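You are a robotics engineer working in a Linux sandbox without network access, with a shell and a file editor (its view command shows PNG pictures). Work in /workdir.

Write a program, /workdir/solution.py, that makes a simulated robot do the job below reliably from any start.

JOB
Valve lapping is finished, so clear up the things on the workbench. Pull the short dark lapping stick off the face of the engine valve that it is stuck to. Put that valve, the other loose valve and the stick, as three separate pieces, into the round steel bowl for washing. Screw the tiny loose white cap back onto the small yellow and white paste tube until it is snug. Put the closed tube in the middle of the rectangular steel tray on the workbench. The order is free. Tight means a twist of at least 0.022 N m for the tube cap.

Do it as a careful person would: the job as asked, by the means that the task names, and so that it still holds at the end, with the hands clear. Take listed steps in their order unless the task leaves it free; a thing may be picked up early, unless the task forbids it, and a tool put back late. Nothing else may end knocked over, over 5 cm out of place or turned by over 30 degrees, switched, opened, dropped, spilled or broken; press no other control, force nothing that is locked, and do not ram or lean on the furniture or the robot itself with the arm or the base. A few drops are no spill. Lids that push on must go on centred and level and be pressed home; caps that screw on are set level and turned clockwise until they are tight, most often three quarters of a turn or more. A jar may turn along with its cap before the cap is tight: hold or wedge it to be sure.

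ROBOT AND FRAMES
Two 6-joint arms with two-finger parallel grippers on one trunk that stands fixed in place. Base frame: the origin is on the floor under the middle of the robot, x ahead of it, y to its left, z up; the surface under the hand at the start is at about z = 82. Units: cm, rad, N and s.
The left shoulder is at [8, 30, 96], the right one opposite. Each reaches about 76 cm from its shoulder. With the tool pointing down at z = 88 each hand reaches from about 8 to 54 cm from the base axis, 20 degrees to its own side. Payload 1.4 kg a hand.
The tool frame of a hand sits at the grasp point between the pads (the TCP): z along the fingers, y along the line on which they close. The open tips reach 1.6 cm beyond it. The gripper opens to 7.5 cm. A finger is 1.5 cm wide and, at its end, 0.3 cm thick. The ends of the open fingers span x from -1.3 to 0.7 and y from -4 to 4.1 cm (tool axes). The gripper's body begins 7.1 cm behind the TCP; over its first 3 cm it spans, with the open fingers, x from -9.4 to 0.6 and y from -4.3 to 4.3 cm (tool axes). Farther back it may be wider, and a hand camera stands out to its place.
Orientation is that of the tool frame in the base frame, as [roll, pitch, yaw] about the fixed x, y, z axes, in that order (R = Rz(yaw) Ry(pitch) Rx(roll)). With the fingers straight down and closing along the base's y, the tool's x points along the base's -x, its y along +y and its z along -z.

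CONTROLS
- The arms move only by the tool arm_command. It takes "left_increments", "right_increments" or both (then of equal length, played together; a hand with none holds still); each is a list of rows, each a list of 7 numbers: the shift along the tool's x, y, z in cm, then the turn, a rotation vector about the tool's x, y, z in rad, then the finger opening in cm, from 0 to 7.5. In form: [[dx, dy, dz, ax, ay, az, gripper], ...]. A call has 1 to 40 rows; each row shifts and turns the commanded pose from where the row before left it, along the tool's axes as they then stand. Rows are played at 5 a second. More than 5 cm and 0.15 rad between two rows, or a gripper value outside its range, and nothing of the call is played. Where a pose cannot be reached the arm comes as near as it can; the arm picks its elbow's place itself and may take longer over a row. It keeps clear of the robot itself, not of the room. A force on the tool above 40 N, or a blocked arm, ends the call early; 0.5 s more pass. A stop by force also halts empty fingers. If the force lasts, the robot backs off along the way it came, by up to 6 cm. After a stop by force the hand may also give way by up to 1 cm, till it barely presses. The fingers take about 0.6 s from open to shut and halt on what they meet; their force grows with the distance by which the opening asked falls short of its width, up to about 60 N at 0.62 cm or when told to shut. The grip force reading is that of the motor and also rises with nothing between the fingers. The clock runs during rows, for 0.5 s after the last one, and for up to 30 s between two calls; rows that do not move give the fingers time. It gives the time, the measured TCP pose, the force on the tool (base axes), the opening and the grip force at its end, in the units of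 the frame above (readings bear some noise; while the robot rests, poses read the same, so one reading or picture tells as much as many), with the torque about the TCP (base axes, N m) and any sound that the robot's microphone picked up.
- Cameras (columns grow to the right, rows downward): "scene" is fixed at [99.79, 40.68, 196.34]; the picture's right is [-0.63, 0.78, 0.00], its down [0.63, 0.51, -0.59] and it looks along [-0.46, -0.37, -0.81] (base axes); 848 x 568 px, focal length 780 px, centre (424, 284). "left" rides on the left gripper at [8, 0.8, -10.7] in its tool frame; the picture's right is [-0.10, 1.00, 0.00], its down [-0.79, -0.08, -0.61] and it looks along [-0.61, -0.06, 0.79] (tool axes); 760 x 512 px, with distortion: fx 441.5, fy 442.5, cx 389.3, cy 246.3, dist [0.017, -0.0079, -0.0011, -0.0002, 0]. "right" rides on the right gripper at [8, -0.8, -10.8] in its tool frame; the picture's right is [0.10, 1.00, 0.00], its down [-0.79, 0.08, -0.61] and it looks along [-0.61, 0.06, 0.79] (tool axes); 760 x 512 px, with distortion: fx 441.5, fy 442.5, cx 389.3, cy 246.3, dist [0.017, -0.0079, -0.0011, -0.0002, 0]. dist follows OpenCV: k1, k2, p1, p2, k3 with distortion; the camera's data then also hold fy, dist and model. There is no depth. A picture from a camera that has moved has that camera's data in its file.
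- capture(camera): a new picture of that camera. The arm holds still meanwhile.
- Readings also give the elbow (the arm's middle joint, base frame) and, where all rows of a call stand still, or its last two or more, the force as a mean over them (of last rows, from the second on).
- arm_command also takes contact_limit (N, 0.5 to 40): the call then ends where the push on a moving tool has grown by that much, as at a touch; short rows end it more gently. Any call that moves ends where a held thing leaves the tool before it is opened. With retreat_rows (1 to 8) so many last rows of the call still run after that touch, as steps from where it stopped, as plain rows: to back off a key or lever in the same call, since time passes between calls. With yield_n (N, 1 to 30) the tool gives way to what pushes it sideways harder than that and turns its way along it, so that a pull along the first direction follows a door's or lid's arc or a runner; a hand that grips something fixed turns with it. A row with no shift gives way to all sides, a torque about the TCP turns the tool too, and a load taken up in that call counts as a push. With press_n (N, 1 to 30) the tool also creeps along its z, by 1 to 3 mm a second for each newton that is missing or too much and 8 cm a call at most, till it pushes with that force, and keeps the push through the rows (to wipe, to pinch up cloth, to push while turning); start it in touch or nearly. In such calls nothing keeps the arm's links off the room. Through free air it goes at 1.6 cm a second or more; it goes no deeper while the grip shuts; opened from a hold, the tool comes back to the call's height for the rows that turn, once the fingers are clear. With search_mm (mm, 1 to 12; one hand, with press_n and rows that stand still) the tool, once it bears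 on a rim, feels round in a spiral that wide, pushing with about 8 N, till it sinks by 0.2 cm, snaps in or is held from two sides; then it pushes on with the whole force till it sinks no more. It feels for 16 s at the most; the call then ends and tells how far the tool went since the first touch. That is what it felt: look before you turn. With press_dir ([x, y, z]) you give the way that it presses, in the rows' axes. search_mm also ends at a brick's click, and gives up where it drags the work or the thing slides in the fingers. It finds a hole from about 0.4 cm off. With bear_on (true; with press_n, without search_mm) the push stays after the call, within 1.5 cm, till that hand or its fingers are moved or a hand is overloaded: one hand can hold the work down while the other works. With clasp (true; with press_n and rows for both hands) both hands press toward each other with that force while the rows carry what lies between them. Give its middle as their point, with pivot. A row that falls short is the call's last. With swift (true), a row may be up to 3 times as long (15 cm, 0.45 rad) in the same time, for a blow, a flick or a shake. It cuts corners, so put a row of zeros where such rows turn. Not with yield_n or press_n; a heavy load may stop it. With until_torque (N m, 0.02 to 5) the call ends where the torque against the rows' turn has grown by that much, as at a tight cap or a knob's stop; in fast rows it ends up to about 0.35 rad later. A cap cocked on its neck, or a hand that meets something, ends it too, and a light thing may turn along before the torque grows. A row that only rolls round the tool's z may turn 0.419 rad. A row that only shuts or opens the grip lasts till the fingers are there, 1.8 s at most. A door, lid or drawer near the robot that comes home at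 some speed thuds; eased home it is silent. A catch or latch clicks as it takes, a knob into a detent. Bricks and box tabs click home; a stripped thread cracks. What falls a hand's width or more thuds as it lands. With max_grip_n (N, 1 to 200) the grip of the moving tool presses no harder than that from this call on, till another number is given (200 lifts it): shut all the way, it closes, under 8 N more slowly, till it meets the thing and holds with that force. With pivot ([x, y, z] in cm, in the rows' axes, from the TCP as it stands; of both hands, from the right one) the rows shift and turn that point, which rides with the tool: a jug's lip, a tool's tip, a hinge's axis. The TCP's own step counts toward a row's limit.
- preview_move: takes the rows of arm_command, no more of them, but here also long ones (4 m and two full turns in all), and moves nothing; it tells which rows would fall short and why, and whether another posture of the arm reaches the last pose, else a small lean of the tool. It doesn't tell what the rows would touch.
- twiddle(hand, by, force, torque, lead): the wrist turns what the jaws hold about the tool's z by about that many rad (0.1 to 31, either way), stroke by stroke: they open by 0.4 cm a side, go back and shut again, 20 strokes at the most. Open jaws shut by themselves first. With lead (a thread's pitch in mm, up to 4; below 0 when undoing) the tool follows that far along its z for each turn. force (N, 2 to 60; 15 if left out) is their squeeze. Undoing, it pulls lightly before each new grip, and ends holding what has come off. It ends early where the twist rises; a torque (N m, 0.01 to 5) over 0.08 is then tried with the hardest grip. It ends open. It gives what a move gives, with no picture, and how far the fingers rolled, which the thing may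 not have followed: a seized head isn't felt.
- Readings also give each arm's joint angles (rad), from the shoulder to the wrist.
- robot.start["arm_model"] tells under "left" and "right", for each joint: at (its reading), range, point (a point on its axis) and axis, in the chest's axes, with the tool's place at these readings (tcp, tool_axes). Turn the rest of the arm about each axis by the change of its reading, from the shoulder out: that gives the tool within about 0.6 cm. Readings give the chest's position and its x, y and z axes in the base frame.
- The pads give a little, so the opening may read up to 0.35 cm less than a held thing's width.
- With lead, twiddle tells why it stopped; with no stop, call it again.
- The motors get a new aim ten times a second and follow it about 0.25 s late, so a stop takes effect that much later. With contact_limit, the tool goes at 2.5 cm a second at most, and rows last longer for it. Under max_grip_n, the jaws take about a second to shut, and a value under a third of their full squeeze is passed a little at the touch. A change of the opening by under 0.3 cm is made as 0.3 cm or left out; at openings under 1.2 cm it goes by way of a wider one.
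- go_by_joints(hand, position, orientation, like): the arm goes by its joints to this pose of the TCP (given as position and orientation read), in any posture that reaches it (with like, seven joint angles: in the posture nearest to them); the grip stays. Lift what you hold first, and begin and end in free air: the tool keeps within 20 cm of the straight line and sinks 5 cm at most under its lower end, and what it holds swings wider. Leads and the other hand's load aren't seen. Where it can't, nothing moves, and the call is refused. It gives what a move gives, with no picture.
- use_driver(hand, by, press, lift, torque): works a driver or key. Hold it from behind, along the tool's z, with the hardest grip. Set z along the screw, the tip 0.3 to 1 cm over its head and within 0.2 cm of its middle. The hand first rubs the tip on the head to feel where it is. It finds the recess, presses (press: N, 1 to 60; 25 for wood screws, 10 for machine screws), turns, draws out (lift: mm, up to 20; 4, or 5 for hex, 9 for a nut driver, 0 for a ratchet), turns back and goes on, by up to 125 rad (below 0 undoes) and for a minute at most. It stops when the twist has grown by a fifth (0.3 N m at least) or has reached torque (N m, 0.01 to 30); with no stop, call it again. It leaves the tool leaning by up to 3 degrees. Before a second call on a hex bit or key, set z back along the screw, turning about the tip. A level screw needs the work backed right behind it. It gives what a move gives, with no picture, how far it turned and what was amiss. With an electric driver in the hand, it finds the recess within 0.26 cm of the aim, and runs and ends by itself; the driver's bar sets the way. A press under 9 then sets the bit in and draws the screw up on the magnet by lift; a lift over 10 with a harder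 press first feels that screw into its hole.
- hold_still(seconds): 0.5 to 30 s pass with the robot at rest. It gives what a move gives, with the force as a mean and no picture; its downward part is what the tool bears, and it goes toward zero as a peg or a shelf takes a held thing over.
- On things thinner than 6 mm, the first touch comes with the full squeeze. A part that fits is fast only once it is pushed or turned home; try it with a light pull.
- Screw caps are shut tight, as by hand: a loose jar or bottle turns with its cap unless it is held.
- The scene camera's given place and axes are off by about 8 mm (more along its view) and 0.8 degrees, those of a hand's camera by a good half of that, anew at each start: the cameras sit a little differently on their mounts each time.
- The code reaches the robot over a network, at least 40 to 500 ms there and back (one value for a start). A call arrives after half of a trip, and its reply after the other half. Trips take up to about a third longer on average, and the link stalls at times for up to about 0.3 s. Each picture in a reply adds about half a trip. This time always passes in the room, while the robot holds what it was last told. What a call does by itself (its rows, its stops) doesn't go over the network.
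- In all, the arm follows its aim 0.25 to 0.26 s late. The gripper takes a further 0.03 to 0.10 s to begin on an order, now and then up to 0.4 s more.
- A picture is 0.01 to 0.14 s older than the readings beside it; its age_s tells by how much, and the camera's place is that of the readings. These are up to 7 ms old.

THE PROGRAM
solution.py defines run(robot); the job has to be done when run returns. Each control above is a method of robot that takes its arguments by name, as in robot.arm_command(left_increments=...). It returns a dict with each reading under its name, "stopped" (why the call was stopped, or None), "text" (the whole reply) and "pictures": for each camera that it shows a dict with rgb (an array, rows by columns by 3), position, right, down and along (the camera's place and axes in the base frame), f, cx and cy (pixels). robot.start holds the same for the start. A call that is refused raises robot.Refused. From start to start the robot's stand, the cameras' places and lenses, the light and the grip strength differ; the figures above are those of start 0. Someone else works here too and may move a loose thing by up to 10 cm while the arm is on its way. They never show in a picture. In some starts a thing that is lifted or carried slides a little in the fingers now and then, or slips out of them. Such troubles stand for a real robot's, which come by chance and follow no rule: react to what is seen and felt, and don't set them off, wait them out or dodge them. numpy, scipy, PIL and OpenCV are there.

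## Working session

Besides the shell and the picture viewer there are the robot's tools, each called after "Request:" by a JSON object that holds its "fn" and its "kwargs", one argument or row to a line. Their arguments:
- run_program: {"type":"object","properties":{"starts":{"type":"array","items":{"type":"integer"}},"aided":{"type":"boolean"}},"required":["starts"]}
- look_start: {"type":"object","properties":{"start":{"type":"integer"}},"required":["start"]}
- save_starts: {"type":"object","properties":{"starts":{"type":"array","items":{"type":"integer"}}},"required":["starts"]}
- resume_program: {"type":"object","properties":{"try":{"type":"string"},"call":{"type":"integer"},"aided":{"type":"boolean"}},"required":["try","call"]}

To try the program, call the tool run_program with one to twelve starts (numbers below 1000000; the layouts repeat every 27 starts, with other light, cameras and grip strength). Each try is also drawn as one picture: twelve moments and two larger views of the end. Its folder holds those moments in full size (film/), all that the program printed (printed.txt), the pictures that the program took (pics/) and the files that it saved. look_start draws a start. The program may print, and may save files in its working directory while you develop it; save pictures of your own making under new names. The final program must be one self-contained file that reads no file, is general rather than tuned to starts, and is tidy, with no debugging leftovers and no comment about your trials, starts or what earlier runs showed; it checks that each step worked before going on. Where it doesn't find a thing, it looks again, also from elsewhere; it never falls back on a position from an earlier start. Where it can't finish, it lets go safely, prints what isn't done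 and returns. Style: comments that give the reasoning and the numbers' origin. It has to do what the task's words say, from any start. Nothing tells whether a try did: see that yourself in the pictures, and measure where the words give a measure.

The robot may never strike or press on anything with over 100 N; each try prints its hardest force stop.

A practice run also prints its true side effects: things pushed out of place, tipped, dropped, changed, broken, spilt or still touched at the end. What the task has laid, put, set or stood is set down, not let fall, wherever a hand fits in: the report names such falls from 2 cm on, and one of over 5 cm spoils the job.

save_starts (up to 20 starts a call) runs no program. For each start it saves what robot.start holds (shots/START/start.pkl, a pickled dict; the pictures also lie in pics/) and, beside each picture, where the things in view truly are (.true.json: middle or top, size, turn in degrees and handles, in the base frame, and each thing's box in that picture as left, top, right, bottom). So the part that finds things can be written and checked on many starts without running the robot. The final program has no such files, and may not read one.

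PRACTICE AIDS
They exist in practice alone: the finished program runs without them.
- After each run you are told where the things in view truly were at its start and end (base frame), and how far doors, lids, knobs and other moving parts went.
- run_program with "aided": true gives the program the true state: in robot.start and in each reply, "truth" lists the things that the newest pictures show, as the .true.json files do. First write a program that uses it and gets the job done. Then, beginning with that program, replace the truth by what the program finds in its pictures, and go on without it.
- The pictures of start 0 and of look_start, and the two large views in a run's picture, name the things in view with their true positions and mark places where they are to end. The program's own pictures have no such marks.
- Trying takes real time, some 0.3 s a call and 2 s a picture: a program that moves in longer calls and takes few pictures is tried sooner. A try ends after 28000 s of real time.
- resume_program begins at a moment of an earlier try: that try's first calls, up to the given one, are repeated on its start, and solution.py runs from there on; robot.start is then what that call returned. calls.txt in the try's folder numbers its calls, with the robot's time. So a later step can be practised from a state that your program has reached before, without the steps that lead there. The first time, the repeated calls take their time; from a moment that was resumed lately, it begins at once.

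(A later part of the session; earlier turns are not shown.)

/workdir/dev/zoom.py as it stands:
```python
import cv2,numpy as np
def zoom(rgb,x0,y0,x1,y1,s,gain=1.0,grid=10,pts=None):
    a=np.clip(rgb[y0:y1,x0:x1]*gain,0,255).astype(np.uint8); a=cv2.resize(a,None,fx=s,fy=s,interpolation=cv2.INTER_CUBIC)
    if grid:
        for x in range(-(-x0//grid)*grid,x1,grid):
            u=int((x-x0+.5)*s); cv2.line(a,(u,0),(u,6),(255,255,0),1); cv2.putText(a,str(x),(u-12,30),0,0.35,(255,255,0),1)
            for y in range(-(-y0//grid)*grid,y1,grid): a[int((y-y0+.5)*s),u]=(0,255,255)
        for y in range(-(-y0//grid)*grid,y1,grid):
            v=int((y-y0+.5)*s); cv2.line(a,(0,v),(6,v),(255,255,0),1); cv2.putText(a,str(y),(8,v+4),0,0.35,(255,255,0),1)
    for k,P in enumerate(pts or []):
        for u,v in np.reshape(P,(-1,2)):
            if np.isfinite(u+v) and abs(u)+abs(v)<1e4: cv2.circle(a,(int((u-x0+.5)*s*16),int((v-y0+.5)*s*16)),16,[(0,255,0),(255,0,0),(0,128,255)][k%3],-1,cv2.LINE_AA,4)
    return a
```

```bash
cd /workdir; ls; ls dev src runs
```

```text
dev
pics
runs
shots
solution.py
src
start0
dev:
V0.pkl
V1.pkl
__pycache__
aid.py
ba.py
cal0.pkl
cal1.pkl
cal2.pkl
cal3.pkl
cal4.pkl
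cal5.pkl
cal6.pkl
cal7.pkl
e4.pkl
e5.pkl
fing.py
fing2.py
lib.py
m0.png
m18.png
m9.png
map.pkl
mkmap.py
mont.py
o.png
rec.py
shape.py
t1.py
t10.py
t11.py
t12.py
t13.py
t14.py
t15.py
t16.py
t2.py
t3.py
t4.py
t5.py
t6.py
t7.py
t8.py
t9.py
z.png
zoom.py

runs:
003_start0
004_start0
005_start5
006_start5
007_start5
008_start5
009_start5
010_start5
011_start5
012_start5
013_start5
014_start0
014_start1
014_start2
014_start3
014_start4
014_start5
014_start6
014_start7

src:
a_core.py
```

```bash
cd /workdir; cat src/a_core.py
```

```text
import itertools

import cv2
import numpy as np
from scipy.optimize import least_squares
from scipy.spatial.transform import Rotation

BENCH = 82.0  # given height of the bench top; the calibration makes it exact by definition
UP = np.array([0.0, 0.0, 1.0])


# ---------------------------------------------------------------- geometry (cm, rad)

def rot(vector):
    return cv2.Rodrigues(np.asarray(vector, float))[0]


def turn_of(R):
    return Rotation.from_matrix(R[:3, :3]).as_rotvec()


def pose(place=(0, 0, 0), R=np.eye(3)):
    T = np.eye(4)
    T[:3, :3], T[:3, 3] = R, place
    return T


def step(x):
    """The pose reached by the shift x[:3] and the turn x[3:]."""
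    return pose(x[:3], rot(x[3:6]))


def inv(T):
    return pose(-T[:3, :3].T @ T[:3, 3], T[:3, :3].T)


def apply(T, points):
    return np.asarray(points, float) @ T[:3, :3].T + T[:3, 3]


def unit(v):
    return v / np.linalg.norm(v, axis=-1, keepdims=True)


def axes(*columns):
    """The rotation nearest to three rounded axes."""
    return Rotation.from_matrix(np.array(columns).T).as_matrix()


def read_tool(reply, side):
    return pose(reply[side + "_position"],
                Rotation.from_euler("xyz", reply[side + "_orientation"]).as_matrix())


def read_camera(picture):
    return pose(picture["position"], axes(picture["right"], picture["down"], picture["along"]))


# ---------------------------------------------------------------- the arms' kinematics

JOINTS = [0, 1, 3, 4, 5, 6]  # the third of the seven listed joints has no range


class Kinematics:
    """One arm's model, and what has to be added to its readings to get the true poses."""

    # Spread expected of: joint zeros, shift and tilt of the arm's foot, shift and turn of
    # the camera against where the fingers' outline puts it.
    SPREAD = np.repeat([0.04, 0.04, 0.5, 0.015, 0.25, 0.01], 3)

    def __init__(self, start, side):
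        model = start["arm_model"][side]
        chest = pose(start["chest position"], axes(*start["chest axes"]))
        self.side = side
        self.mirror = 1 if side == "left" else -1
        self.at = np.array(model["at"])[JOINTS]
        self.low, self.high = np.array(model["range"])[JOINTS].T
        self.points = apply(chest, np.array(model["point"])[JOINTS])
        self.axes = unit(np.array(model["axis"])[JOINTS]) @ chest[:3, :3].T
        self.tool_at = chest @ pose(model["tcp"], axes(*model["tool_axes"]))
        self.given_mount = inv(read_tool(start, side)) @ read_camera(start["pictures"][side])
        self.mount = self.given_mount  # the camera as seen from the fingers
        self.errors = np.zeros(18)

    def forward(self, q, with_jacobian=False):
        T, points, directions = np.eye(4), [], []
        for point, axis, angle in zip(self.points, self.axes, q - self.at):
            points.append(apply(T, point))
            directions.append(T[:3, :3] @ axis)
            R = rot(axis * angle)
            T = T @ pose(point - R @ point, R)
        T = T @ self.tool_at
        if not with_jacobian:
            return T
        return T, np.c_[np.cross(directions, T[:3, 3] - np.array(points)), directions].T

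    def inverse(self, goal, q, margin=0.0):
        """Joint angles near q at which the tool reads `goal`, or None."""
        weight = np.repeat([1.0, 15.0], 3)  # a radian counts as the hand's length
        for _ in range(30):
            T, jacobian = self.forward(q, True)
            miss = np.r_[goal[:3, 3] - T[:3, 3], turn_of(goal @ inv(T))] * weight
            if np.linalg.norm(miss) < 0.005:
                return q
            jacobian = jacobian * weight[:, None]
            change = np.linalg.solve(jacobian.T @ jacobian + 0.3 * np.eye(6), jacobian.T @ miss)
            change *= min(1.0, 0.5 / np.abs(change).max())
            q = np.clip(q + change, self.low + margin, self.high - margin)
        return None

    def correction(self, q, errors):
        """(before, after) such that the true camera is before @ read tool @ after."""
        foot = pose(self.points[0])
        before = (foot @ step(errors[6:12]) @ inv(foot)
                  @ self.forward(q + errors[:6]) @ inv(self.forward(q)))
        return before, self.mount @ step(errors[12:])

    def true_tool(self, q, read=None):
        before, after = self.correction(q, self.errors)
        return before @ (self.forward(q) if read is None else read) @ after @ inv(self.mount)

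    def true_inverse(self, goal, q, margin=0.0):
        """Joint readings at which the fingers truly are at `goal`, or None."""
        foot = pose(self.points[0])
        aim = (foot @ inv(step(self.errors[6:12])) @ inv(foot) @ goal
               @ self.mount @ inv(step(self.errors[12:])) @ inv(self.mount))
        q = self.inverse(aim, q + self.errors[:6], margin)
        return None if q is None else q - self.errors[:6]


# ---------------------------------------------------------------- pictures

# Corners of a finger, measured in hand pictures: (x, y beyond its pad, z) in the tool frame.
FINGER_FRONT = np.array([[0.587, -0.039, 1.552], [0.613, 0.213, 1.656], [0.594, 0.321, 1.359],
                         [0.587, 0.695, -0.757], [0.597, 0.827, -1.272], [0.602, 2.168, -4.533]])
FINGER_BACK = np.array([[-0.673, -0.025, 1.516], [-3.629, 0.073, -2.087]])
FINGER_PLATE = np.array([[0.606, -3.1, -6.243], [0.588, -1.137, -6.23]])  # on one finger only


def on_finger(corners, opening, sign):
    return (np.asarray(corners) + [0, opening / 2, 0]) * [1, sign, 1]


def sample(image, uv):
    """The image's values at the pixels uv (any shape; remap wants rows under 32768 long)."""
    count = uv[..., 0].size
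    rows = np.zeros((count // 1024 + 1, 1024, 2), np.float32)
    rows.reshape(-1, 2)[:count] = uv.reshape(-1, 2)
    values = cv2.remap(image, rows, None, cv2.INTER_LINEAR, borderMode=cv2.BORDER_REPLICATE)
    return values.reshape(-1, *image.shape[2:])[:count].reshape(uv.shape[:-1] + image.shape[2:])


def blur(image, sigma):
    return cv2.GaussianBlur(image, (0, 0), sigma)


class View:
    """A hand picture with the pose that it was taken from."""

    def __init__(self, picture, arm, q, opening):
        self.arm, self.opening = arm, opening
        self.read = read_camera(picture) @ inv(arm.given_mount)
        exact = arm.inverse(self.read, q)  # the picture's pose is newer than the last readings
        self.q = q if exact is None else exact
        self.focal = np.array([picture["f"], picture.get("fy", picture["f"])])
        self.centre = np.array([picture["cx"], picture["cy"]])
        self.dist = np.array(picture.get("dist", np.zeros(5)), float)
        self.size = np.array(picture["rgb"].shape[1::-1])
        # Logarithms turn exposure, colour cast and shade into offsets. Red over blue tells
        # wood from all that is grey; green over blue tells the tube's yellow.
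        log = np.log(blur(picture["rgb"].astype(np.float32), 0.8) + 10)
        self.light = log.mean(axis=2)
        self.warmth = blur(log[..., 0] - log[..., 2], 0.8)
        self.green = blur(log[..., 1] - log[..., 2], 0.8)
        self.locate()

    def locate(self):
        self.tool = self.arm.true_tool(self.q, self.read)
        self.camera = self.tool @ self.arm.mount

    def project(self, points, camera=None):
        X = apply(inv(self.camera if camera is None else camera), points)
        x, y = np.moveaxis(X[..., :2] / np.maximum(X[..., 2:], 0.1), -1, 0)
        k1, k2, p1, p2, _ = self.dist
        r2 = np.minimum(x * x + y * y, 3.0)
        radial = 1 + k1 * r2 + k2 * r2 * r2
        return np.stack([x * radial + 2 * p1 * x * y + p2 * (r2 + 2 * x * x),
                         y * radial + 2 * p2 * x * y + p1 * (r2 + 2 * y * y)],
                        axis=-1) * self.focal + self.centre

    def within(self, uv, border=2):
        return ((uv > border) & (uv < self.size - 1 - border)).all(axis=-1)

    def unblocked(self):
        """1 where the picture shows something other than its own hand."""
        free = np.ones(self.size[::-1], np.uint8)
        root = [[0.6, 2.3, -6.3], [0.6, 0, -6.3]]
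        faces = [np.r_[FINGER_FRONT, root], np.r_[FINGER_FRONT[:1], FINGER_BACK, root[1:]],
                 [root[1], FINGER_BACK[1], [-8, 0, -6.3]]]
        shapes = [on_finger(face, self.opening, sign) for face in faces for sign in (1, -1)]
        shapes.append([[0.7, -5, -6.1], [0.7, 5, -6.1], [0.7, 5, -11], [0.7, -5, -11]])
        for shape in shapes:
            cv2.fillPoly(free, [self.project(shape, self.arm.mount).round().astype(np.int32)], 0)
        return cv2.erode(free, np.ones((5, 5), np.uint8))


def edge_map(view):
    """Each pixel's gradient as a tensor (xx, xy, yy), with strong edges toned down."""
    layers = np.dstack([view.light, 2 * view.warmth])
    gx, gy = (cv2.Sobel(layers, -1, *order) / 8 for order in ((1, 0), (0, 1)))
    products = np.dstack([(gx * gx).sum(2), (gx * gy).sum(2), (gy * gy).sum(2)])
    return products / (np.sqrt(products[..., :1] + products[..., 2:]) + 0.01)


def edge_strength(edges, uv, n):
    """How strong an edge runs through the pixels uv, across the normals n."""
    t = sample(edges, uv)
    return np.maximum(t[..., 0] * n[..., 0] ** 2 + 2 * t[..., 1] * n[..., 0] * n[..., 1]
                      + t[..., 2] * n[..., 1] ** 2, 0)


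def segment(a, b, count):
    """Outline points along a line, each paired with a point a little further on."""
    t = (np.arange(count)[:, None, None] + np.array([[0.5], [0.6]])) / count
    return np.asarray(a) + np.subtract(b, a) * t


def with_normals(uv):
    """Pixels of an outline's points and the normals there, from its projected point pairs."""
    along = unit(uv[..., 1, :] - uv[..., 0, :] + 1e-9)
    return uv[..., 0, :], along[..., ::-1] * [-1, 1]


def snap_outline(outline, edge_maps, x, spread, reaches):
    """Move the unknowns x until an outline lies on the pictures' edges.

    outline(x) gives the projected point pairs for each edge map; x is expected within
    `spread` of zero. Returns x and, for each map, which points found their edge."""
    for reach in reaches:
        offsets, marks = np.arange(-reach, reach + 0.1, 0.5), []
        for edges, pairs in zip(edge_maps, outline(x)):
            uv, n = with_normals(pairs)
            profile = edge_strength(edges, uv[:, None] + n[:, None] * offsets[:, None], n[:, None])
            k = np.clip((profile * np.exp(-0.3 * (offsets / reach) ** 2)).argmax(axis=1), 1, len(offsets) - 2)
            a, b, c = (profile[np.arange(len(k)), k + i] for i in (-1, 0, 1))
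            shift = offsets[k] + 0.5 * np.clip((a - c) / (2 * np.minimum(a - 2 * b + c, -1e-9)), -1, 1)
            marks.append((uv + n * shift[:, None], n, np.clip(b / 0.04, 0, 1)))

        def misses(x):
            return [((pairs[:, 0] - uv) * n).sum(axis=1) for pairs, (uv, n, _) in zip(outline(x), marks)]

        def cost(x):  # a point that is far off is on some other edge, and counts little
            soft = [np.arctan(m * 3 / reach) * reach / 3 * mark[2] for m, mark in zip(misses(x), marks)]
            return np.concatenate(soft + [0.7 * x / spread])

        x = least_squares(cost, x, x_scale=spread, max_nfev=12).x
    return x, [(np.abs(m) < 1) & (mark[2] > 0.3) for m, mark in zip(misses(x), marks)]


# ---------------------------------------------------------------- calibration

def calibrate_mount(arm, views):
    """Find the camera's true place on the hand from the outline of the open fingers.

    The fingers stand still in the views while the room behind them changes, so their
    edges are the ones that survive averaging. Returns the share of the outline that fits."""
    edges, view = np.mean([edge_map(view) for view in views], axis=0), views[0]
    front, back = FINGER_FRONT, FINGER_BACK
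    lines = [(front[0], front[1], 4), (front[2], front[3], 12), (front[4], front[5], 12),
             (back[0], back[1], 14), (front[0], back[0], 5)]
    points = np.vstack([on_finger(segment(*line), view.opening, sign) for sign in (1, -1) for line in lines]
                       + [on_finger(segment(*FINGER_PLATE, 10), view.opening, arm.mirror)])
    # The camera may sit a centimetre off: try all shifts first, then fit shift and turn.
    lateral, axial = np.arange(-1.4, 1.41, 0.08), np.arange(-1.8, 1.81, 0.2)
    shifts = np.array(list(itertools.product(lateral, lateral, axial)))
    uv = view.project(points[:, 0] - (shifts @ arm.given_mount[:3, :3].T)[:, None], arm.given_mount)
    strength = edge_strength(blur(edges, 2), uv, with_normals(view.project(points, arm.given_mount))[1])
    x = np.r_[shifts[np.sqrt(strength).mean(axis=1).argmax()], 0, 0, 0]
    x, fits = snap_outline(lambda x: [view.project(points, arm.given_mount @ step(x))], [edges],
                           x, np.repeat([1.0, 0.008], 3), (6, 4, 2, 2))
    arm.mount = arm.given_mount @ step(x)
    return fits[0].mean()


def bench_grid(x_range, y_range, pitch, z=BENCH):
    x, y = np.meshgrid(np.arange(*x_range, pitch), np.arange(*y_range, pitch), indexing="ij")
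    return np.dstack([x, y, np.full_like(x, z)])


def wood_marks(view):
    """Knots and stains of the bench top in a view: their rays (camera frame) and descriptors."""
    pitch, corner = 0.08, np.array([20, -45])
    grid = bench_grid((corner[0], 72), (corner[1], 45), pitch)
    uv = view.project(grid)
    near = np.linalg.norm(grid - view.camera[:3, 3], axis=2) < 48
    seen = view.within(uv) & near & (sample(view.unblocked(), uv) > 0)
    warmth = sample(blur(view.warmth, 2), uv)
    wood = (seen & (warmth > np.percentile(warmth[seen], 70) - 0.2)).astype(np.uint8)
    wood = cv2.erode(cv2.morphologyEx(wood, cv2.MORPH_CLOSE, np.ones((7, 7))), np.ones((7, 7))) * seen
    wood, light = wood.astype(np.float32), sample(view.light, uv)
    grain = (light - blur(light * wood, 12) / (blur(wood, 12) + 1e-4)) * wood
    grain = (128 + 127 * np.tanh(blur(grain, 1) / 0.12)).astype(np.uint8)
    sift = cv2.SIFT_create(1200, contrastThreshold=0.02, edgeThreshold=8)
    found = sift.detect(grain, cv2.erode(wood, np.ones((9, 9))).astype(np.uint8))
    upright = {k.pt: cv2.KeyPoint(*k.pt, k.size, 0, k.response, k.octave) for k in found}
    found, descriptors = sift.compute(grain, list(upright.values()))
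    places = np.array([[*(corner + pitch * (np.array(k.pt[::-1]) - 0.25)), BENCH] for k in found])
    return apply(inv(view.camera), places.reshape(-1, 3)), descriptors


def hit_bench(cameras, rays):
    """Where rays (camera frame) meet the bench top: x, y and the distance from the camera."""
    directions = np.einsum("...ij,...j->...i", cameras[..., :3, :3], unit(rays))
    reach = (BENCH - cameras[..., 2:3, 3]) / directions[..., 2:]
    return np.concatenate([cameras[..., :2, 3] + directions[..., :2] * reach, reach], axis=-1)


def calibrate_arms(arms, views):
    """Fit both arms' errors so that marks seen in two views meet on the bench top.

    Returns how many pairs of marks agree to a pixel."""
    marks = [wood_marks(view) for view in views]
    places = [hit_bench(view.camera, rays)[:, :2] for view, (rays, _) in zip(views, marks)]
    pairs = []
    for i, j in itertools.combinations(range(len(views)), 2):
        if min(len(places[i]), len(places[j])) < 10:
            continue
        near = np.linalg.norm(places[i][:, None] - places[j], axis=2) < 9  # 2 x 6 degrees at 40 cm
        ranked = cv2.BFMatcher().knnMatch(marks[i][1], marks[j][1], 2, mask=near.astype(np.uint8))
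        match = np.array([(m[0].queryIdx, m[0].trainIdx) for m in ranked
                          if len(m) == 2 and m[0].distance < 0.75 * m[1].distance])
        if len(match) < 10:
            continue
        _, agree = cv2.estimateAffine2D(places[i][match[:, 0]], places[j][match[:, 1]],
                                        ransacReprojThreshold=0.4)
        if agree is not None and agree.sum() >= 8:
            pairs += [(i, j, marks[i][0][a], marks[j][0][b]) for a, b in match[agree.ravel() > 0][:60]]
    if len(pairs) < 50:
        return 0
    first, second, rays1, rays2 = map(np.array, zip(*pairs))
    # Unknowns: 18 errors an arm, and for each view the joints' play of about 0.8 mm and 0.15 degrees.
    spread = np.r_[np.tile(Kinematics.SPREAD, 2), np.tile(np.repeat([0.08, 0.0026], 3), len(views))]
    own = [np.r_[18 * arms.index(view.arm) + np.arange(18), 36 + 6 * i + np.arange(6)]
           for i, view in enumerate(views)]

    def camera(view, x):
        before, after = view.arm.correction(view.q, x[:18])
        return before @ view.read @ step(x[18:]) @ after

    def apart(one, two):  # as an angle, in half pixels: a gap in cm would reward a shrunken room
        return (one - two)[..., :2] / (0.0012 * np.hypot(one[..., 2:], two[..., 2:]))

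    x = np.r_[arms[0].errors, arms[1].errors, np.zeros(6 * len(views))]
    for tolerance in (30, 15, 8, 4, 2, 1.5, 1.5):  # Gauss-Newton, ever less patient with outliers
        nudges = np.r_[np.zeros((1, 24)), 1e-5 * np.eye(24)]
        cameras = np.array([[camera(view, x[k] + n) for n in nudges] for view, k in zip(views, own)])
        one, two = hit_bench(cameras[first], rays1[:, None]), hit_bench(cameras[second], rays2[:, None])
        gap, jacobian = apart(one[:, 0], two[:, 0]), np.zeros((len(pairs), 2, len(x)))
        for index, nudged in ((first, apart(one[:, 1:], two[:, :1])), (second, apart(one[:, :1], two[:, 1:]))):
            jacobian[np.arange(len(pairs))[:, None], :, np.array(own)[index]] += (nudged - gap[:, None]) / 1e-5
        weight = np.repeat(1 / (1 + (gap ** 2).sum(axis=1) / tolerance ** 2), 2)
        A = jacobian.reshape(-1, len(x))
        x = x - np.linalg.solve(A.T @ (A * weight[:, None]) + np.diag(spread ** -2.0),
                                A.T @ (gap.ravel() * weight) + x / spread ** 2)
    arms[0].errors, arms[1].errors = x[:18], x[18:36]
    for view in views:
        view.locate()
    return int((np.linalg.norm(gap, axis=1) < 2).sum())
```

```bash
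cd /workdir; cat dev/t16.py; cat dev/t15.py; cat dev/t13.py; cat dev/rec.py; cat dev/mont.py
```

```text
from t15 import *
from zoom import zoom
def old_views(run,s=5):
    st,arms,_=cal(s); out=[]
    for p in pickle.load(open(f'runs/{run}_start{s}/data.pkl','rb'))['shots']:
        h=p['cam']; v=View(p,arms[h=='right'],np.array(p['state'][h+'_joint angles'])[JOINTS],p['state'][h+'_width']); v.pic=p; v.truth=p['truth']; out.append(v)
    return arms,out
def ring(s,r,n):
    a=(np.arange(n)[:,None]+[0,.1])*2*np.pi/n
    return np.stack([s+0*a,r*np.cos(a),r*np.sin(a)],-1)
def sides(eye,s0,s1,r,n):
    e=unit(np.cross([1,0,0],eye))*r
    return np.vstack([segment(k*e+[s0,0,0],k*e+[s1,0,0],n) for k in(1,-1)])
def in_cyl(X,s0,s1,r): return (X[...,0]>s0+.02)&(X[...,0]<s1-.02)&(np.hypot(X[...,1],X[...,2])<r-.02)
def in_hand(X,w):
    x,y,z=X[...,0],np.abs(X[...,1])-w/2,X[...,2]
    return (z<1.7)&(x<0.7)&(x>-0.75-0.85*(1.6-z))&(y>-0.06)&(y<np.interp(z,[-4.5,-1,1.6],[2.3,0.85,0.35]))
STEPS=np.r_[np.arange(0.05,1,0.05),np.arange(1,8,0.12)]
def show(v,sets,size=420,gain=1.5,r=None):
    a=np.vstack([np.reshape(u,(-1,2)) for u in sets]); c=(a.min(0)+a.max(0))/2; r=r or int(min(250,(a.max(0)-a.min(0)).max()/2+12))
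    x=int(np.clip(c[0]-r,0,760-2*r)); y=int(np.clip(c[1]-r,0,512-2*r))
    return zoom(v.pic['rgb'],x,y,x+2*r,y+2*r,size/(2*r),gain,0,sets)
if __name__=='__main__':
    np.set_printoptions(precision=3)
    arms,vs=old_views('008'); pairs=[(vs[i],vs[i+1]) for i in(14,16,18,20,22,24)]
    D0=np.array([.88,.73,.73, .51,.32,.95,.96,6.24,1.97,-.6,0,.5,1.9]) # cap h,rtop,rbot; nozzle len,r; shoulder s,r; L, half, zoff, yoff
    def tube_pts(D,eye):
        return np.vstack([ring(0,D[4],16),sides(eye,-D[3],0,D[4],4),ring(-D[5],D[6],40),segment([-D[7],-D[8]+D[10],D[9]],[-D[7],D[8]+D[10],D[9]],20)]+[segment([-D[7],k*D[8]+D[10],D[9]],[-D[7]+D[11],k*D[12]+D[10],D[9]+.03],3) for k in(1,-1)])
    def cap_pts(D,eye): return np.vstack([ring(0,D[1],32),ring(-D[0],D[2],32),sides(eye,-D[0],0,D[2],5)])
    TU=pose([1.95,0,0.9],rot([np.pi,0,0])@rot([0,-.05,0])); CA=pose([-.1,0,0.92],rot([0,np.pi/2,0]))
    def poses(x,k):
        l,r=pairs[k]; d=x[25+3*k:28+3*k]
        tu=r.tool@TU@step(x[:6]); ca=l.tool@CA@step(x[6:12])
        return [(l,pose(-d)@tu,ca),(r,tu,pose(d)@ca)]
    def pts(x):
        D=D0+x[12:25]
        return [(v,tu,ca,apply(T,f(D,apply(inv(T),v.camera[:3,3])))) for k in range(len(pairs)) for v,tu,ca in poses(x,k) for T,f in((tu,tube_pts),(ca,cap_pts))]
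    x=np.zeros(25+3*len(pairs)); E=[edge_map(v) for p in pairs for v in p for _ in(0,1)]
    for reaches,sd in(((10,8,6),.3),((6,4,3),.5),((3,2,2),1)):
        keep=[]; D=D0+x[12:25]
        for i,(v,tu,ca,P) in enumerate(pts(x)):
            ray=P[:,:1]+unit(v.camera[:3,3]-P[:,:1])*STEPS[:,None]; l,r=pairs[i//4]
            bad=in_cyl(apply(inv(tu),ray),-D[3],0,D[4])|in_cyl(apply(inv(tu),ray),-2.5,-D[5],D[6])|in_cyl(apply(inv(ca),ray),-D[0],0,D[1])|in_hand(apply(inv(l.tool),ray),1.5)|in_hand(apply(inv(r.tool),ray),2.8)
            keep.append(~bad.any(1))
        out=lambda x:[v.project(P[k]) for (v,_,_,P),k in zip(pts(x),keep)]
        spread=np.r_[.3,.1,.3,.1,.1,.05, .3,.1,.3,.001,.1,.03, np.array([.05]*7+[.2,.1,.5,.1,.001,.1])*sd,[.15]*3*len(pairs)]
        x,fits=snap_outline(out,E,x,spread,reaches)
    print(TU@step(x[:6]),CA@step(x[6:12]),D0+x[12:25],x[25:].reshape(-1,3),np.round([f.mean() for f in fits],2),sep='\n')
    U=out(x); mont([show(pairs[k][c],[U[4*k+2*c][:,0],U[4*k+2*c+1][:,0]],520) for k,c in((0,0),(1,0),(3,0),(5,0),(1,1),(2,1))],'dev/o.png',3)
from t13 import *
from mont import mont
def cal(s,run='014'):
    st,arms,views=load(s,run)
    for a,(m,e) in zip(arms,pickle.load(open(f'dev/cal{s}.pkl','rb'))): a.mount,a.errors=m,e
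    for v in views: v.locate()
    return st,arms,views
if __name__=='__main__':
  ims=[]
  for s,i in((0,8),(1,11),(3,12),(4,13),(6,8),(7,9)):
    st,arms,views=cal(s); v=views[i]; sh=SH[s%5]
    g=bench_grid((34+sh[0],52+sh[0]),(-21+sh[1],21+sh[1]),0.08,82.8); uv=v.project(g); m=(v.within(uv)&(sample(v.unblocked(),uv)>0))
    L,W,G=[sample(c,uv) for c in(v.light,v.warmth,v.green)]; l0,w0,g0=[np.median(c[m]) for c in(L,W,G)]; print(s,l0,w0,g0)
    u8=lambda a:np.clip(a*m,0,255).astype(np.uint8)
    ims+=[sample(v.pic['rgb'],uv)*m[...,None],u8(128+128*(L-l0)),u8(255*(w0-W)/w0)]
  mont(ims,'dev/o.png',3)
import sys,time,pickle,os; sys.path.insert(0,'/workdir/dev'); sys.path.insert(0,'/workdir/src')
from a_core import *
import ba, fing
np.set_printoptions(precision=2,suppress=True,linewidth=200)
ref,mref=pickle.load(open('/workdir/dev/map.pkl','rb')); V,XM=pickle.load(open('/workdir/dev/V1.pkl','rb'))
SH=[(0,0),(5,0),(5,10),(0,5),(5,5)]
def load(s,run='014'):
    st,c=pickle.load(open(f'runs/{run}_start{s}/rec.pkl','rb')); arms=[Kinematics(st,h) for h in('left','right')]; last=st; views=[]
    for n,k,r,_,_ in c:
        if n=='capture':
            h=k['camera']
            if h=='scene': continue
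            v=View(r['pictures'][h],arms[h=='right'],np.array(last[h+'_joint angles'])[JOINTS],last[h+'_width']); v.pic=dict(r['pictures'][h],cam=h); v.truth=r.get('truth'); views.append(v)
        else: last=r
    return st,arms,views
if __name__=='__main__':
  for s in range(8):
    st,arms,views=load(s); t=time.time()
    for a in arms:
        e=calibrate_mount(a,[v for v in views if v.arm is a]); D=inv(fing.mount(a.side,XM[2*s+(a.side=='right')]))@a.mount
        print(s,a.side,'%.2f'%e,(inv(a.given_mount)@a.mount)[:3,3],'vs old',D[:3,3],np.degrees(turn_of(D)))
    for v in views: v.locate()
    t1=time.time(); n=calibrate_arms(arms,views); t2=time.time(); e0=[a.errors for a in arms]; n2=calibrate_arms(arms,views)
    print('  pairs',n,n2,'t %.1f %.1f'%(t1-t,t2-t1))
    for a,e in zip(arms,e0): print('  ',np.degrees(a.errors[:6]),a.errors[6:9],np.degrees(a.errors[9:12]),a.errors[12:15],np.degrees(a.errors[15:]),'2nd round change',np.abs((a.errors-e)/a.SPREAD).max().round(2))
    pickle.dump([(a.mount,a.errors) for a in arms],open(f'dev/cal{s}.pkl','wb'))
"records every reply of the robot for offline work"
import pickle, time
class Rec:
    def __init__(s,robot):
        s.robot=robot; s.start=robot.start; s.Refused=robot.Refused; s.calls=[]; s.t=time.time()
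    def __getattr__(s,n):
        f=getattr(s.robot,n)
        def g(**k):
            t=time.time(); r=f(**k); s.calls.append((n,k,r,t-s.t,time.time()-t)); return r
        return g
    def save(s): pickle.dump((s.start,s.calls),open('rec.pkl','wb'))
import sys,pickle,cv2,numpy as np
def mont(ims,out,cols=3,scale=1.0,labels=None):
    H=max(i.shape[0] for i in ims); W=max(i.shape[1] for i in ims); o=[]
    for k,i in enumerate(ims):
        c=np.zeros((H,W,3),np.uint8); c[:i.shape[0],:i.shape[1]]=i if i.ndim==3 else i[...,None]
        c=cv2.resize(c,None,fx=scale,fy=scale,interpolation=cv2.INTER_AREA if scale<1 else cv2.INTER_CUBIC)
        cv2.putText(c,str(labels[k] if labels else k),(4,16),0,0.55,(0,255,255),2); o.append(c)
    while len(o)%cols: o.append(np.zeros_like(o[0]))
    cv2.imwrite(out,np.vstack([np.hstack(o[r:r+cols]) for r in range(0,len(o),cols)])[...,::-1])
if __name__=='__main__':
    d=pickle.load(open(sys.argv[1]+'/data.pkl','rb'))['shots']
    idx=eval(sys.argv[2]) if len(sys.argv)>2 else range(len(d))
    mont([d[i]['rgb'] for i in idx],'/workdir/dev/o.png',int(sys.argv[3]) if len(sys.argv)>3 else 3,float(sys.argv[4]) if len(sys.argv)>4 else 0.6,[f"{i} {d[i]['cam']} {d[i]['tag']}" for i in idx])
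```

```bash
cd /workdir; cat dev/lib.py; cat dev/aid.py; cat solution.py
```

```text
import numpy as np, cv2, pickle, os
from scipy.spatial.transform import Rotation as Rot
def rotv(v): return cv2.Rodrigues(np.asarray(v,float))[0]
def logr(R): return Rot.from_matrix(R).as_rotvec()
def pose(p,R):
    T=np.eye(4); T[:3,:3]=R; T[:3,3]=p; return T
def inv(T):
    return pose(-T[:3,:3].T@T[:3,3],T[:3,:3].T)
def unit(v):
    v=np.asarray(v,float); return v/np.linalg.norm(v)
def read_pose(r,h):
    return pose(r[h+'_position'],Rot.from_euler('xyz',r[h+'_orientation']).as_matrix())
DOWN=np.array([[-1.,0,0],[0,1,0],[0,0,-1]])
def down(yaw=0,tilt=0,side=0):
    "yaw about base z, tilt outward, side lean (degrees)"
    return rotv([0,0,np.radians(yaw)])@rotv([0,-np.radians(tilt),0])@rotv([np.radians(side),0,0])@DOWN
J=[0,1,3,4,5,6]
class Kin:
    def __init__(s,start,h):
        m=start['arm_model'][h]; c=np.array(start['chest position'])
        s.q0=np.array(m['at'])[J]; s.lim=np.array(m['range'])[J]
        s.pt=np.array(m['point'])[J]+c; s.ax=np.array([unit(m['axis'][j]) for j in J])
        s.T0=pose(np.array(m['tcp'])+c,Rot.from_matrix(np.array(m['tool_axes']).T).as_matrix())
    def fk(s,q,jac=False):
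        T=np.eye(4); A=[];P=[]
        for i in range(6):
            A.append(T[:3,:3]@s.ax[i]); P.append(T[:3,:3]@s.pt[i]+T[:3,3])
            R=rotv(s.ax[i]*(q[i]-s.q0[i])); T=T@pose(s.pt[i]-R@s.pt[i],R)
        T=T@s.T0
        if not jac: return T
        A=np.array(A);P=np.array(P)
        return T,np.vstack([np.cross(A,T[:3,3]-P).T,A.T])
    def ik(s,T,q=None,margin=0.0):
        q=(s.q0 if q is None else q).copy()
        W=np.array([1,1,1,15,15,15.])
        for it in range(60):
            F,Jm=s.fk(q,True)
            e=np.r_[T[:3,3]-F[:3,3],logr(T[:3,:3]@F[:3,:3].T)]*W
            if np.linalg.norm(e)<0.02: return q
            Jm=Jm*W[:,None]
            d=np.linalg.solve(Jm.T@Jm+0.5*np.eye(6),Jm.T@e)
            d*=min(1,0.4/np.abs(d).max())
            q=np.clip(q+d,s.lim[:,0]+margin,s.lim[:,1]-margin)
        return None
class Bot:
    def __init__(s,robot):
        s.r=robot; s.last=robot.start; s.log=[]; s.shots=[]
        s.kin={h:Kin(robot.start,h) for h in('left','right')} if 'arm_model' in robot.start else {h:Kin(pickle.load(open('/workdir/shots/0/start.pkl','rb')),h) for h in('left','right')}
        s.grip={h:(7.5 if robot.start[h+'_grasp_force']<1 else 0) for h in('left','right')}
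    def T(s,h): return read_pose(s.last,h)
    def q(s,h): return np.array(s.last[h+'_joint angles'])[J]
    def cmd(s,**k):
        s.last=s.r.arm_command(**k); s.log.append({a:b for a,b in s.last.items() if a!='pictures'})
        if s.last['stopped']: print('STOP',s.last['stopped'])
        for a,b in s.last.items():
            if 'reach' in a: print(a,b)
        return s.last
    def play(s,h,path,**k):
        rows=[]
        for A,B in zip(path,path[1:]):
            D=inv(A)@B; rows.append([*map(float,D[:3,3]),*map(float,logr(D[:3,:3])),s.grip[h]])
        for i in range(0,len(rows),40):
            r=s.cmd(**{h+'_increments':rows[i:i+40]},**k)
            if r['stopped']: break
        return r
    def line(s,h,B,step=2.5,turn=0.1,**k):
        A=s.T(h); d=B[:3,3]-A[:3,3]; w=logr(B[:3,:3]@A[:3,:3].T)
        n=int(max(1,np.ceil(np.linalg.norm(d)/step),np.ceil(np.linalg.norm(w)/turn)))
        return s.play(h,[pose(A[:3,3]+d*t,rotv(w*t)@A[:3,:3]) for t in np.linspace(0,1,n+1)],**k)
    def joints(s,h,B):
        K=s.kin[h]; q0=s.q(h); q1=K.ik(B,q0)
        if q1 is None: q1=K.ik(B)
        assert q1 is not None
        n=int(np.ceil(np.abs(q1-q0).sum()/0.1))+1
        return s.play(h,[K.fk(q0+(q1-q0)*t) for t in np.linspace(0,1,n+1)])
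    def go(s,h,B,n=2,**k):
        for i in range(n):
            r=s.line(h,B,**k)
            if r['stopped']: break
        return r
    def fingers(s,h,w,rows=1,**k):
        s.grip[h]=w
        return s.cmd(**{h+'_increments':[[0,0,0,0,0,0,w]]*rows},**k)
    def snap(s,c,tag=''):
        r=s.r.capture(camera=c); p=r['pictures'][c]
        p=dict(p,cam=c,tag=tag,truth=r.get('truth'),state={a:b for a,b in s.last.items() if a not in('pictures','arm_model','truth')})
        s.shots.append(p); return p
    def show(s,h,tag=''):
        r=s.last; print(tag,r['time'],h,r[h+'_position'],r[h+'_orientation'],'F',r[h+'_wrist_force'],'q',np.round(s.q(h),2).tolist(),'w',r[h+'_width'],r[h+'_grasp_force'],r['stopped'])
    def save(s): pickle.dump(dict(shots=s.shots,log=s.log),open('data.pkl','wb'))
def truth(r,name):
    for t in r['truth']:
        if t['name']==name: return t
def cam_pose(p):
    R=np.array([p['right'],p['down'],p['along']]).T
    return pose(p['position'],Rot.from_matrix(R).as_matrix())
def cam_K(p): return np.array([[p['f'],0,p['cx']],[0,p.get('fy',p['f']),p['cy']],[0,0,1.]])
def cam_D(p): return np.array(p.get('dist',np.zeros(5)),float)
def proj(p,X,C=None):
    C=cam_pose(p) if C is None else C
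    X=np.asarray(X,float); Y=(X.reshape(-1,3)-C[:3,3])@C[:3,:3]
    return cv2.projectPoints(Y,np.zeros(3),np.zeros(3),cam_K(p),cam_D(p))[0].reshape(X.shape[:-1]+(2,))
def rays(p,uv,C=None):
    C=cam_pose(p) if C is None else C
    n=cv2.undistortPoints(np.asarray(uv,float).reshape(-1,1,2),cam_K(p),cam_D(p)).reshape(-1,2)
    return np.c_[n,np.ones(len(n))]@C[:3,:3].T
def onplane(p,uv,z,C=None):
    C=cam_pose(p) if C is None else C
    d=rays(p,uv,C); return C[:3,3]+d*((z-C[2,3])/d[:,2])[:,None]
def sideways(a,yaw): return rotv([0,0,np.radians(yaw)])@rotv([np.radians(-a),0,0])@np.array([[0,0,1],[1,0,0],[0,1,0.]]).T
def over(Rr,az):
    n=Rr[:,0]; xl=rotv(n*np.radians(az))@(-Rr[:,2]); return np.array([xl,np.cross(-n,xl),-n]).T
import sys; sys.path.insert(0,'/workdir/dev')
from lib import *
import ba, fing
np.set_printoptions(precision=2,suppress=True,linewidth=200)
ref,mref=pickle.load(open('/workdir/dev/map.pkl','rb')); V,XM=pickle.load(open('/workdir/dev/V1.pkl','rb'))
class ABot(Bot):
    def __init__(s,robot,st):
        super().__init__(robot); s.st=st
        s.sh=np.array([(0,0),(5,0),(5,10),(0,5),(5,5)][st%27%5])+[0.34,0]
        s.M={h:fing.mount(h,XM[2*st+(h=='right')]) for h in('left','right')}
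        s.err={h:np.eye(4) for h in('left','right')}   # true = read @ err
    def look(s,h,tag=''):
        p=s.snap(h,tag); T=cam_pose(p)@inv(fing.nominal(h)); q=dict(p)
        C,n,e=ba.register(q,ref,mref,s.sh,T@s.err[h]@s.M[h])
        if C is not None and n>15 and e<0.04: s.err[h]=inv(T)@C@inv(s.M[h])
        else: print('no reg',n,e)
        p['C']=T@s.err[h]@s.M[h]; p['T']=T@s.err[h]; s.tr=p['truth']; return p
    def true(s,h): return s.T(h)@s.err[h]
    def gt(s,h,T,n=2,**k): return s.go(h,T@inv(s.err[h]),n,**k)
    def thing(s,n): return truth(s.last,n)
import sys; sys.path.insert(0,'/workdir/dev')
from lib import *
from rec import Rec
S=[[0.3,0.0,1.8,1.25,1.6,0.3],[0.35,0.75,0.9,1.2,1.7,-1.2],[0.75,0.3,1.5,1.05,1.55,-1.1],[0.55,0.45,1.55,1.2,1.57,0.0],[0.8,0.4,1.3,1.35,1.6,0.65],[0.75,0.5,1.3,1.2,1.55,1.7],[.45,.65,1.55,1.05,.45,1.3],[0.45,0.25,1.95,0.4,0.9,0.5]]
def run(robot):
    robot=Rec(robot); b=Bot(robot)
    def mv(h,q1):
        K=b.kin[h]; q0=b.q(h); q1=np.array(q1); n=int(np.ceil(np.abs(q1-q0).sum()/0.12))+1
        b.play(h,[K.fk(q0+(q1-q0)*t) for t in np.r_[np.linspace(0,1,n+1),1]])
    try:
        for h in('right','left'):
            for q in S: mv(h,q); b.snap(h)
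            mv(h,[0,0,1.8,1.25,1.57,0])
        b.snap('scene')
    finally: robot.save()
```

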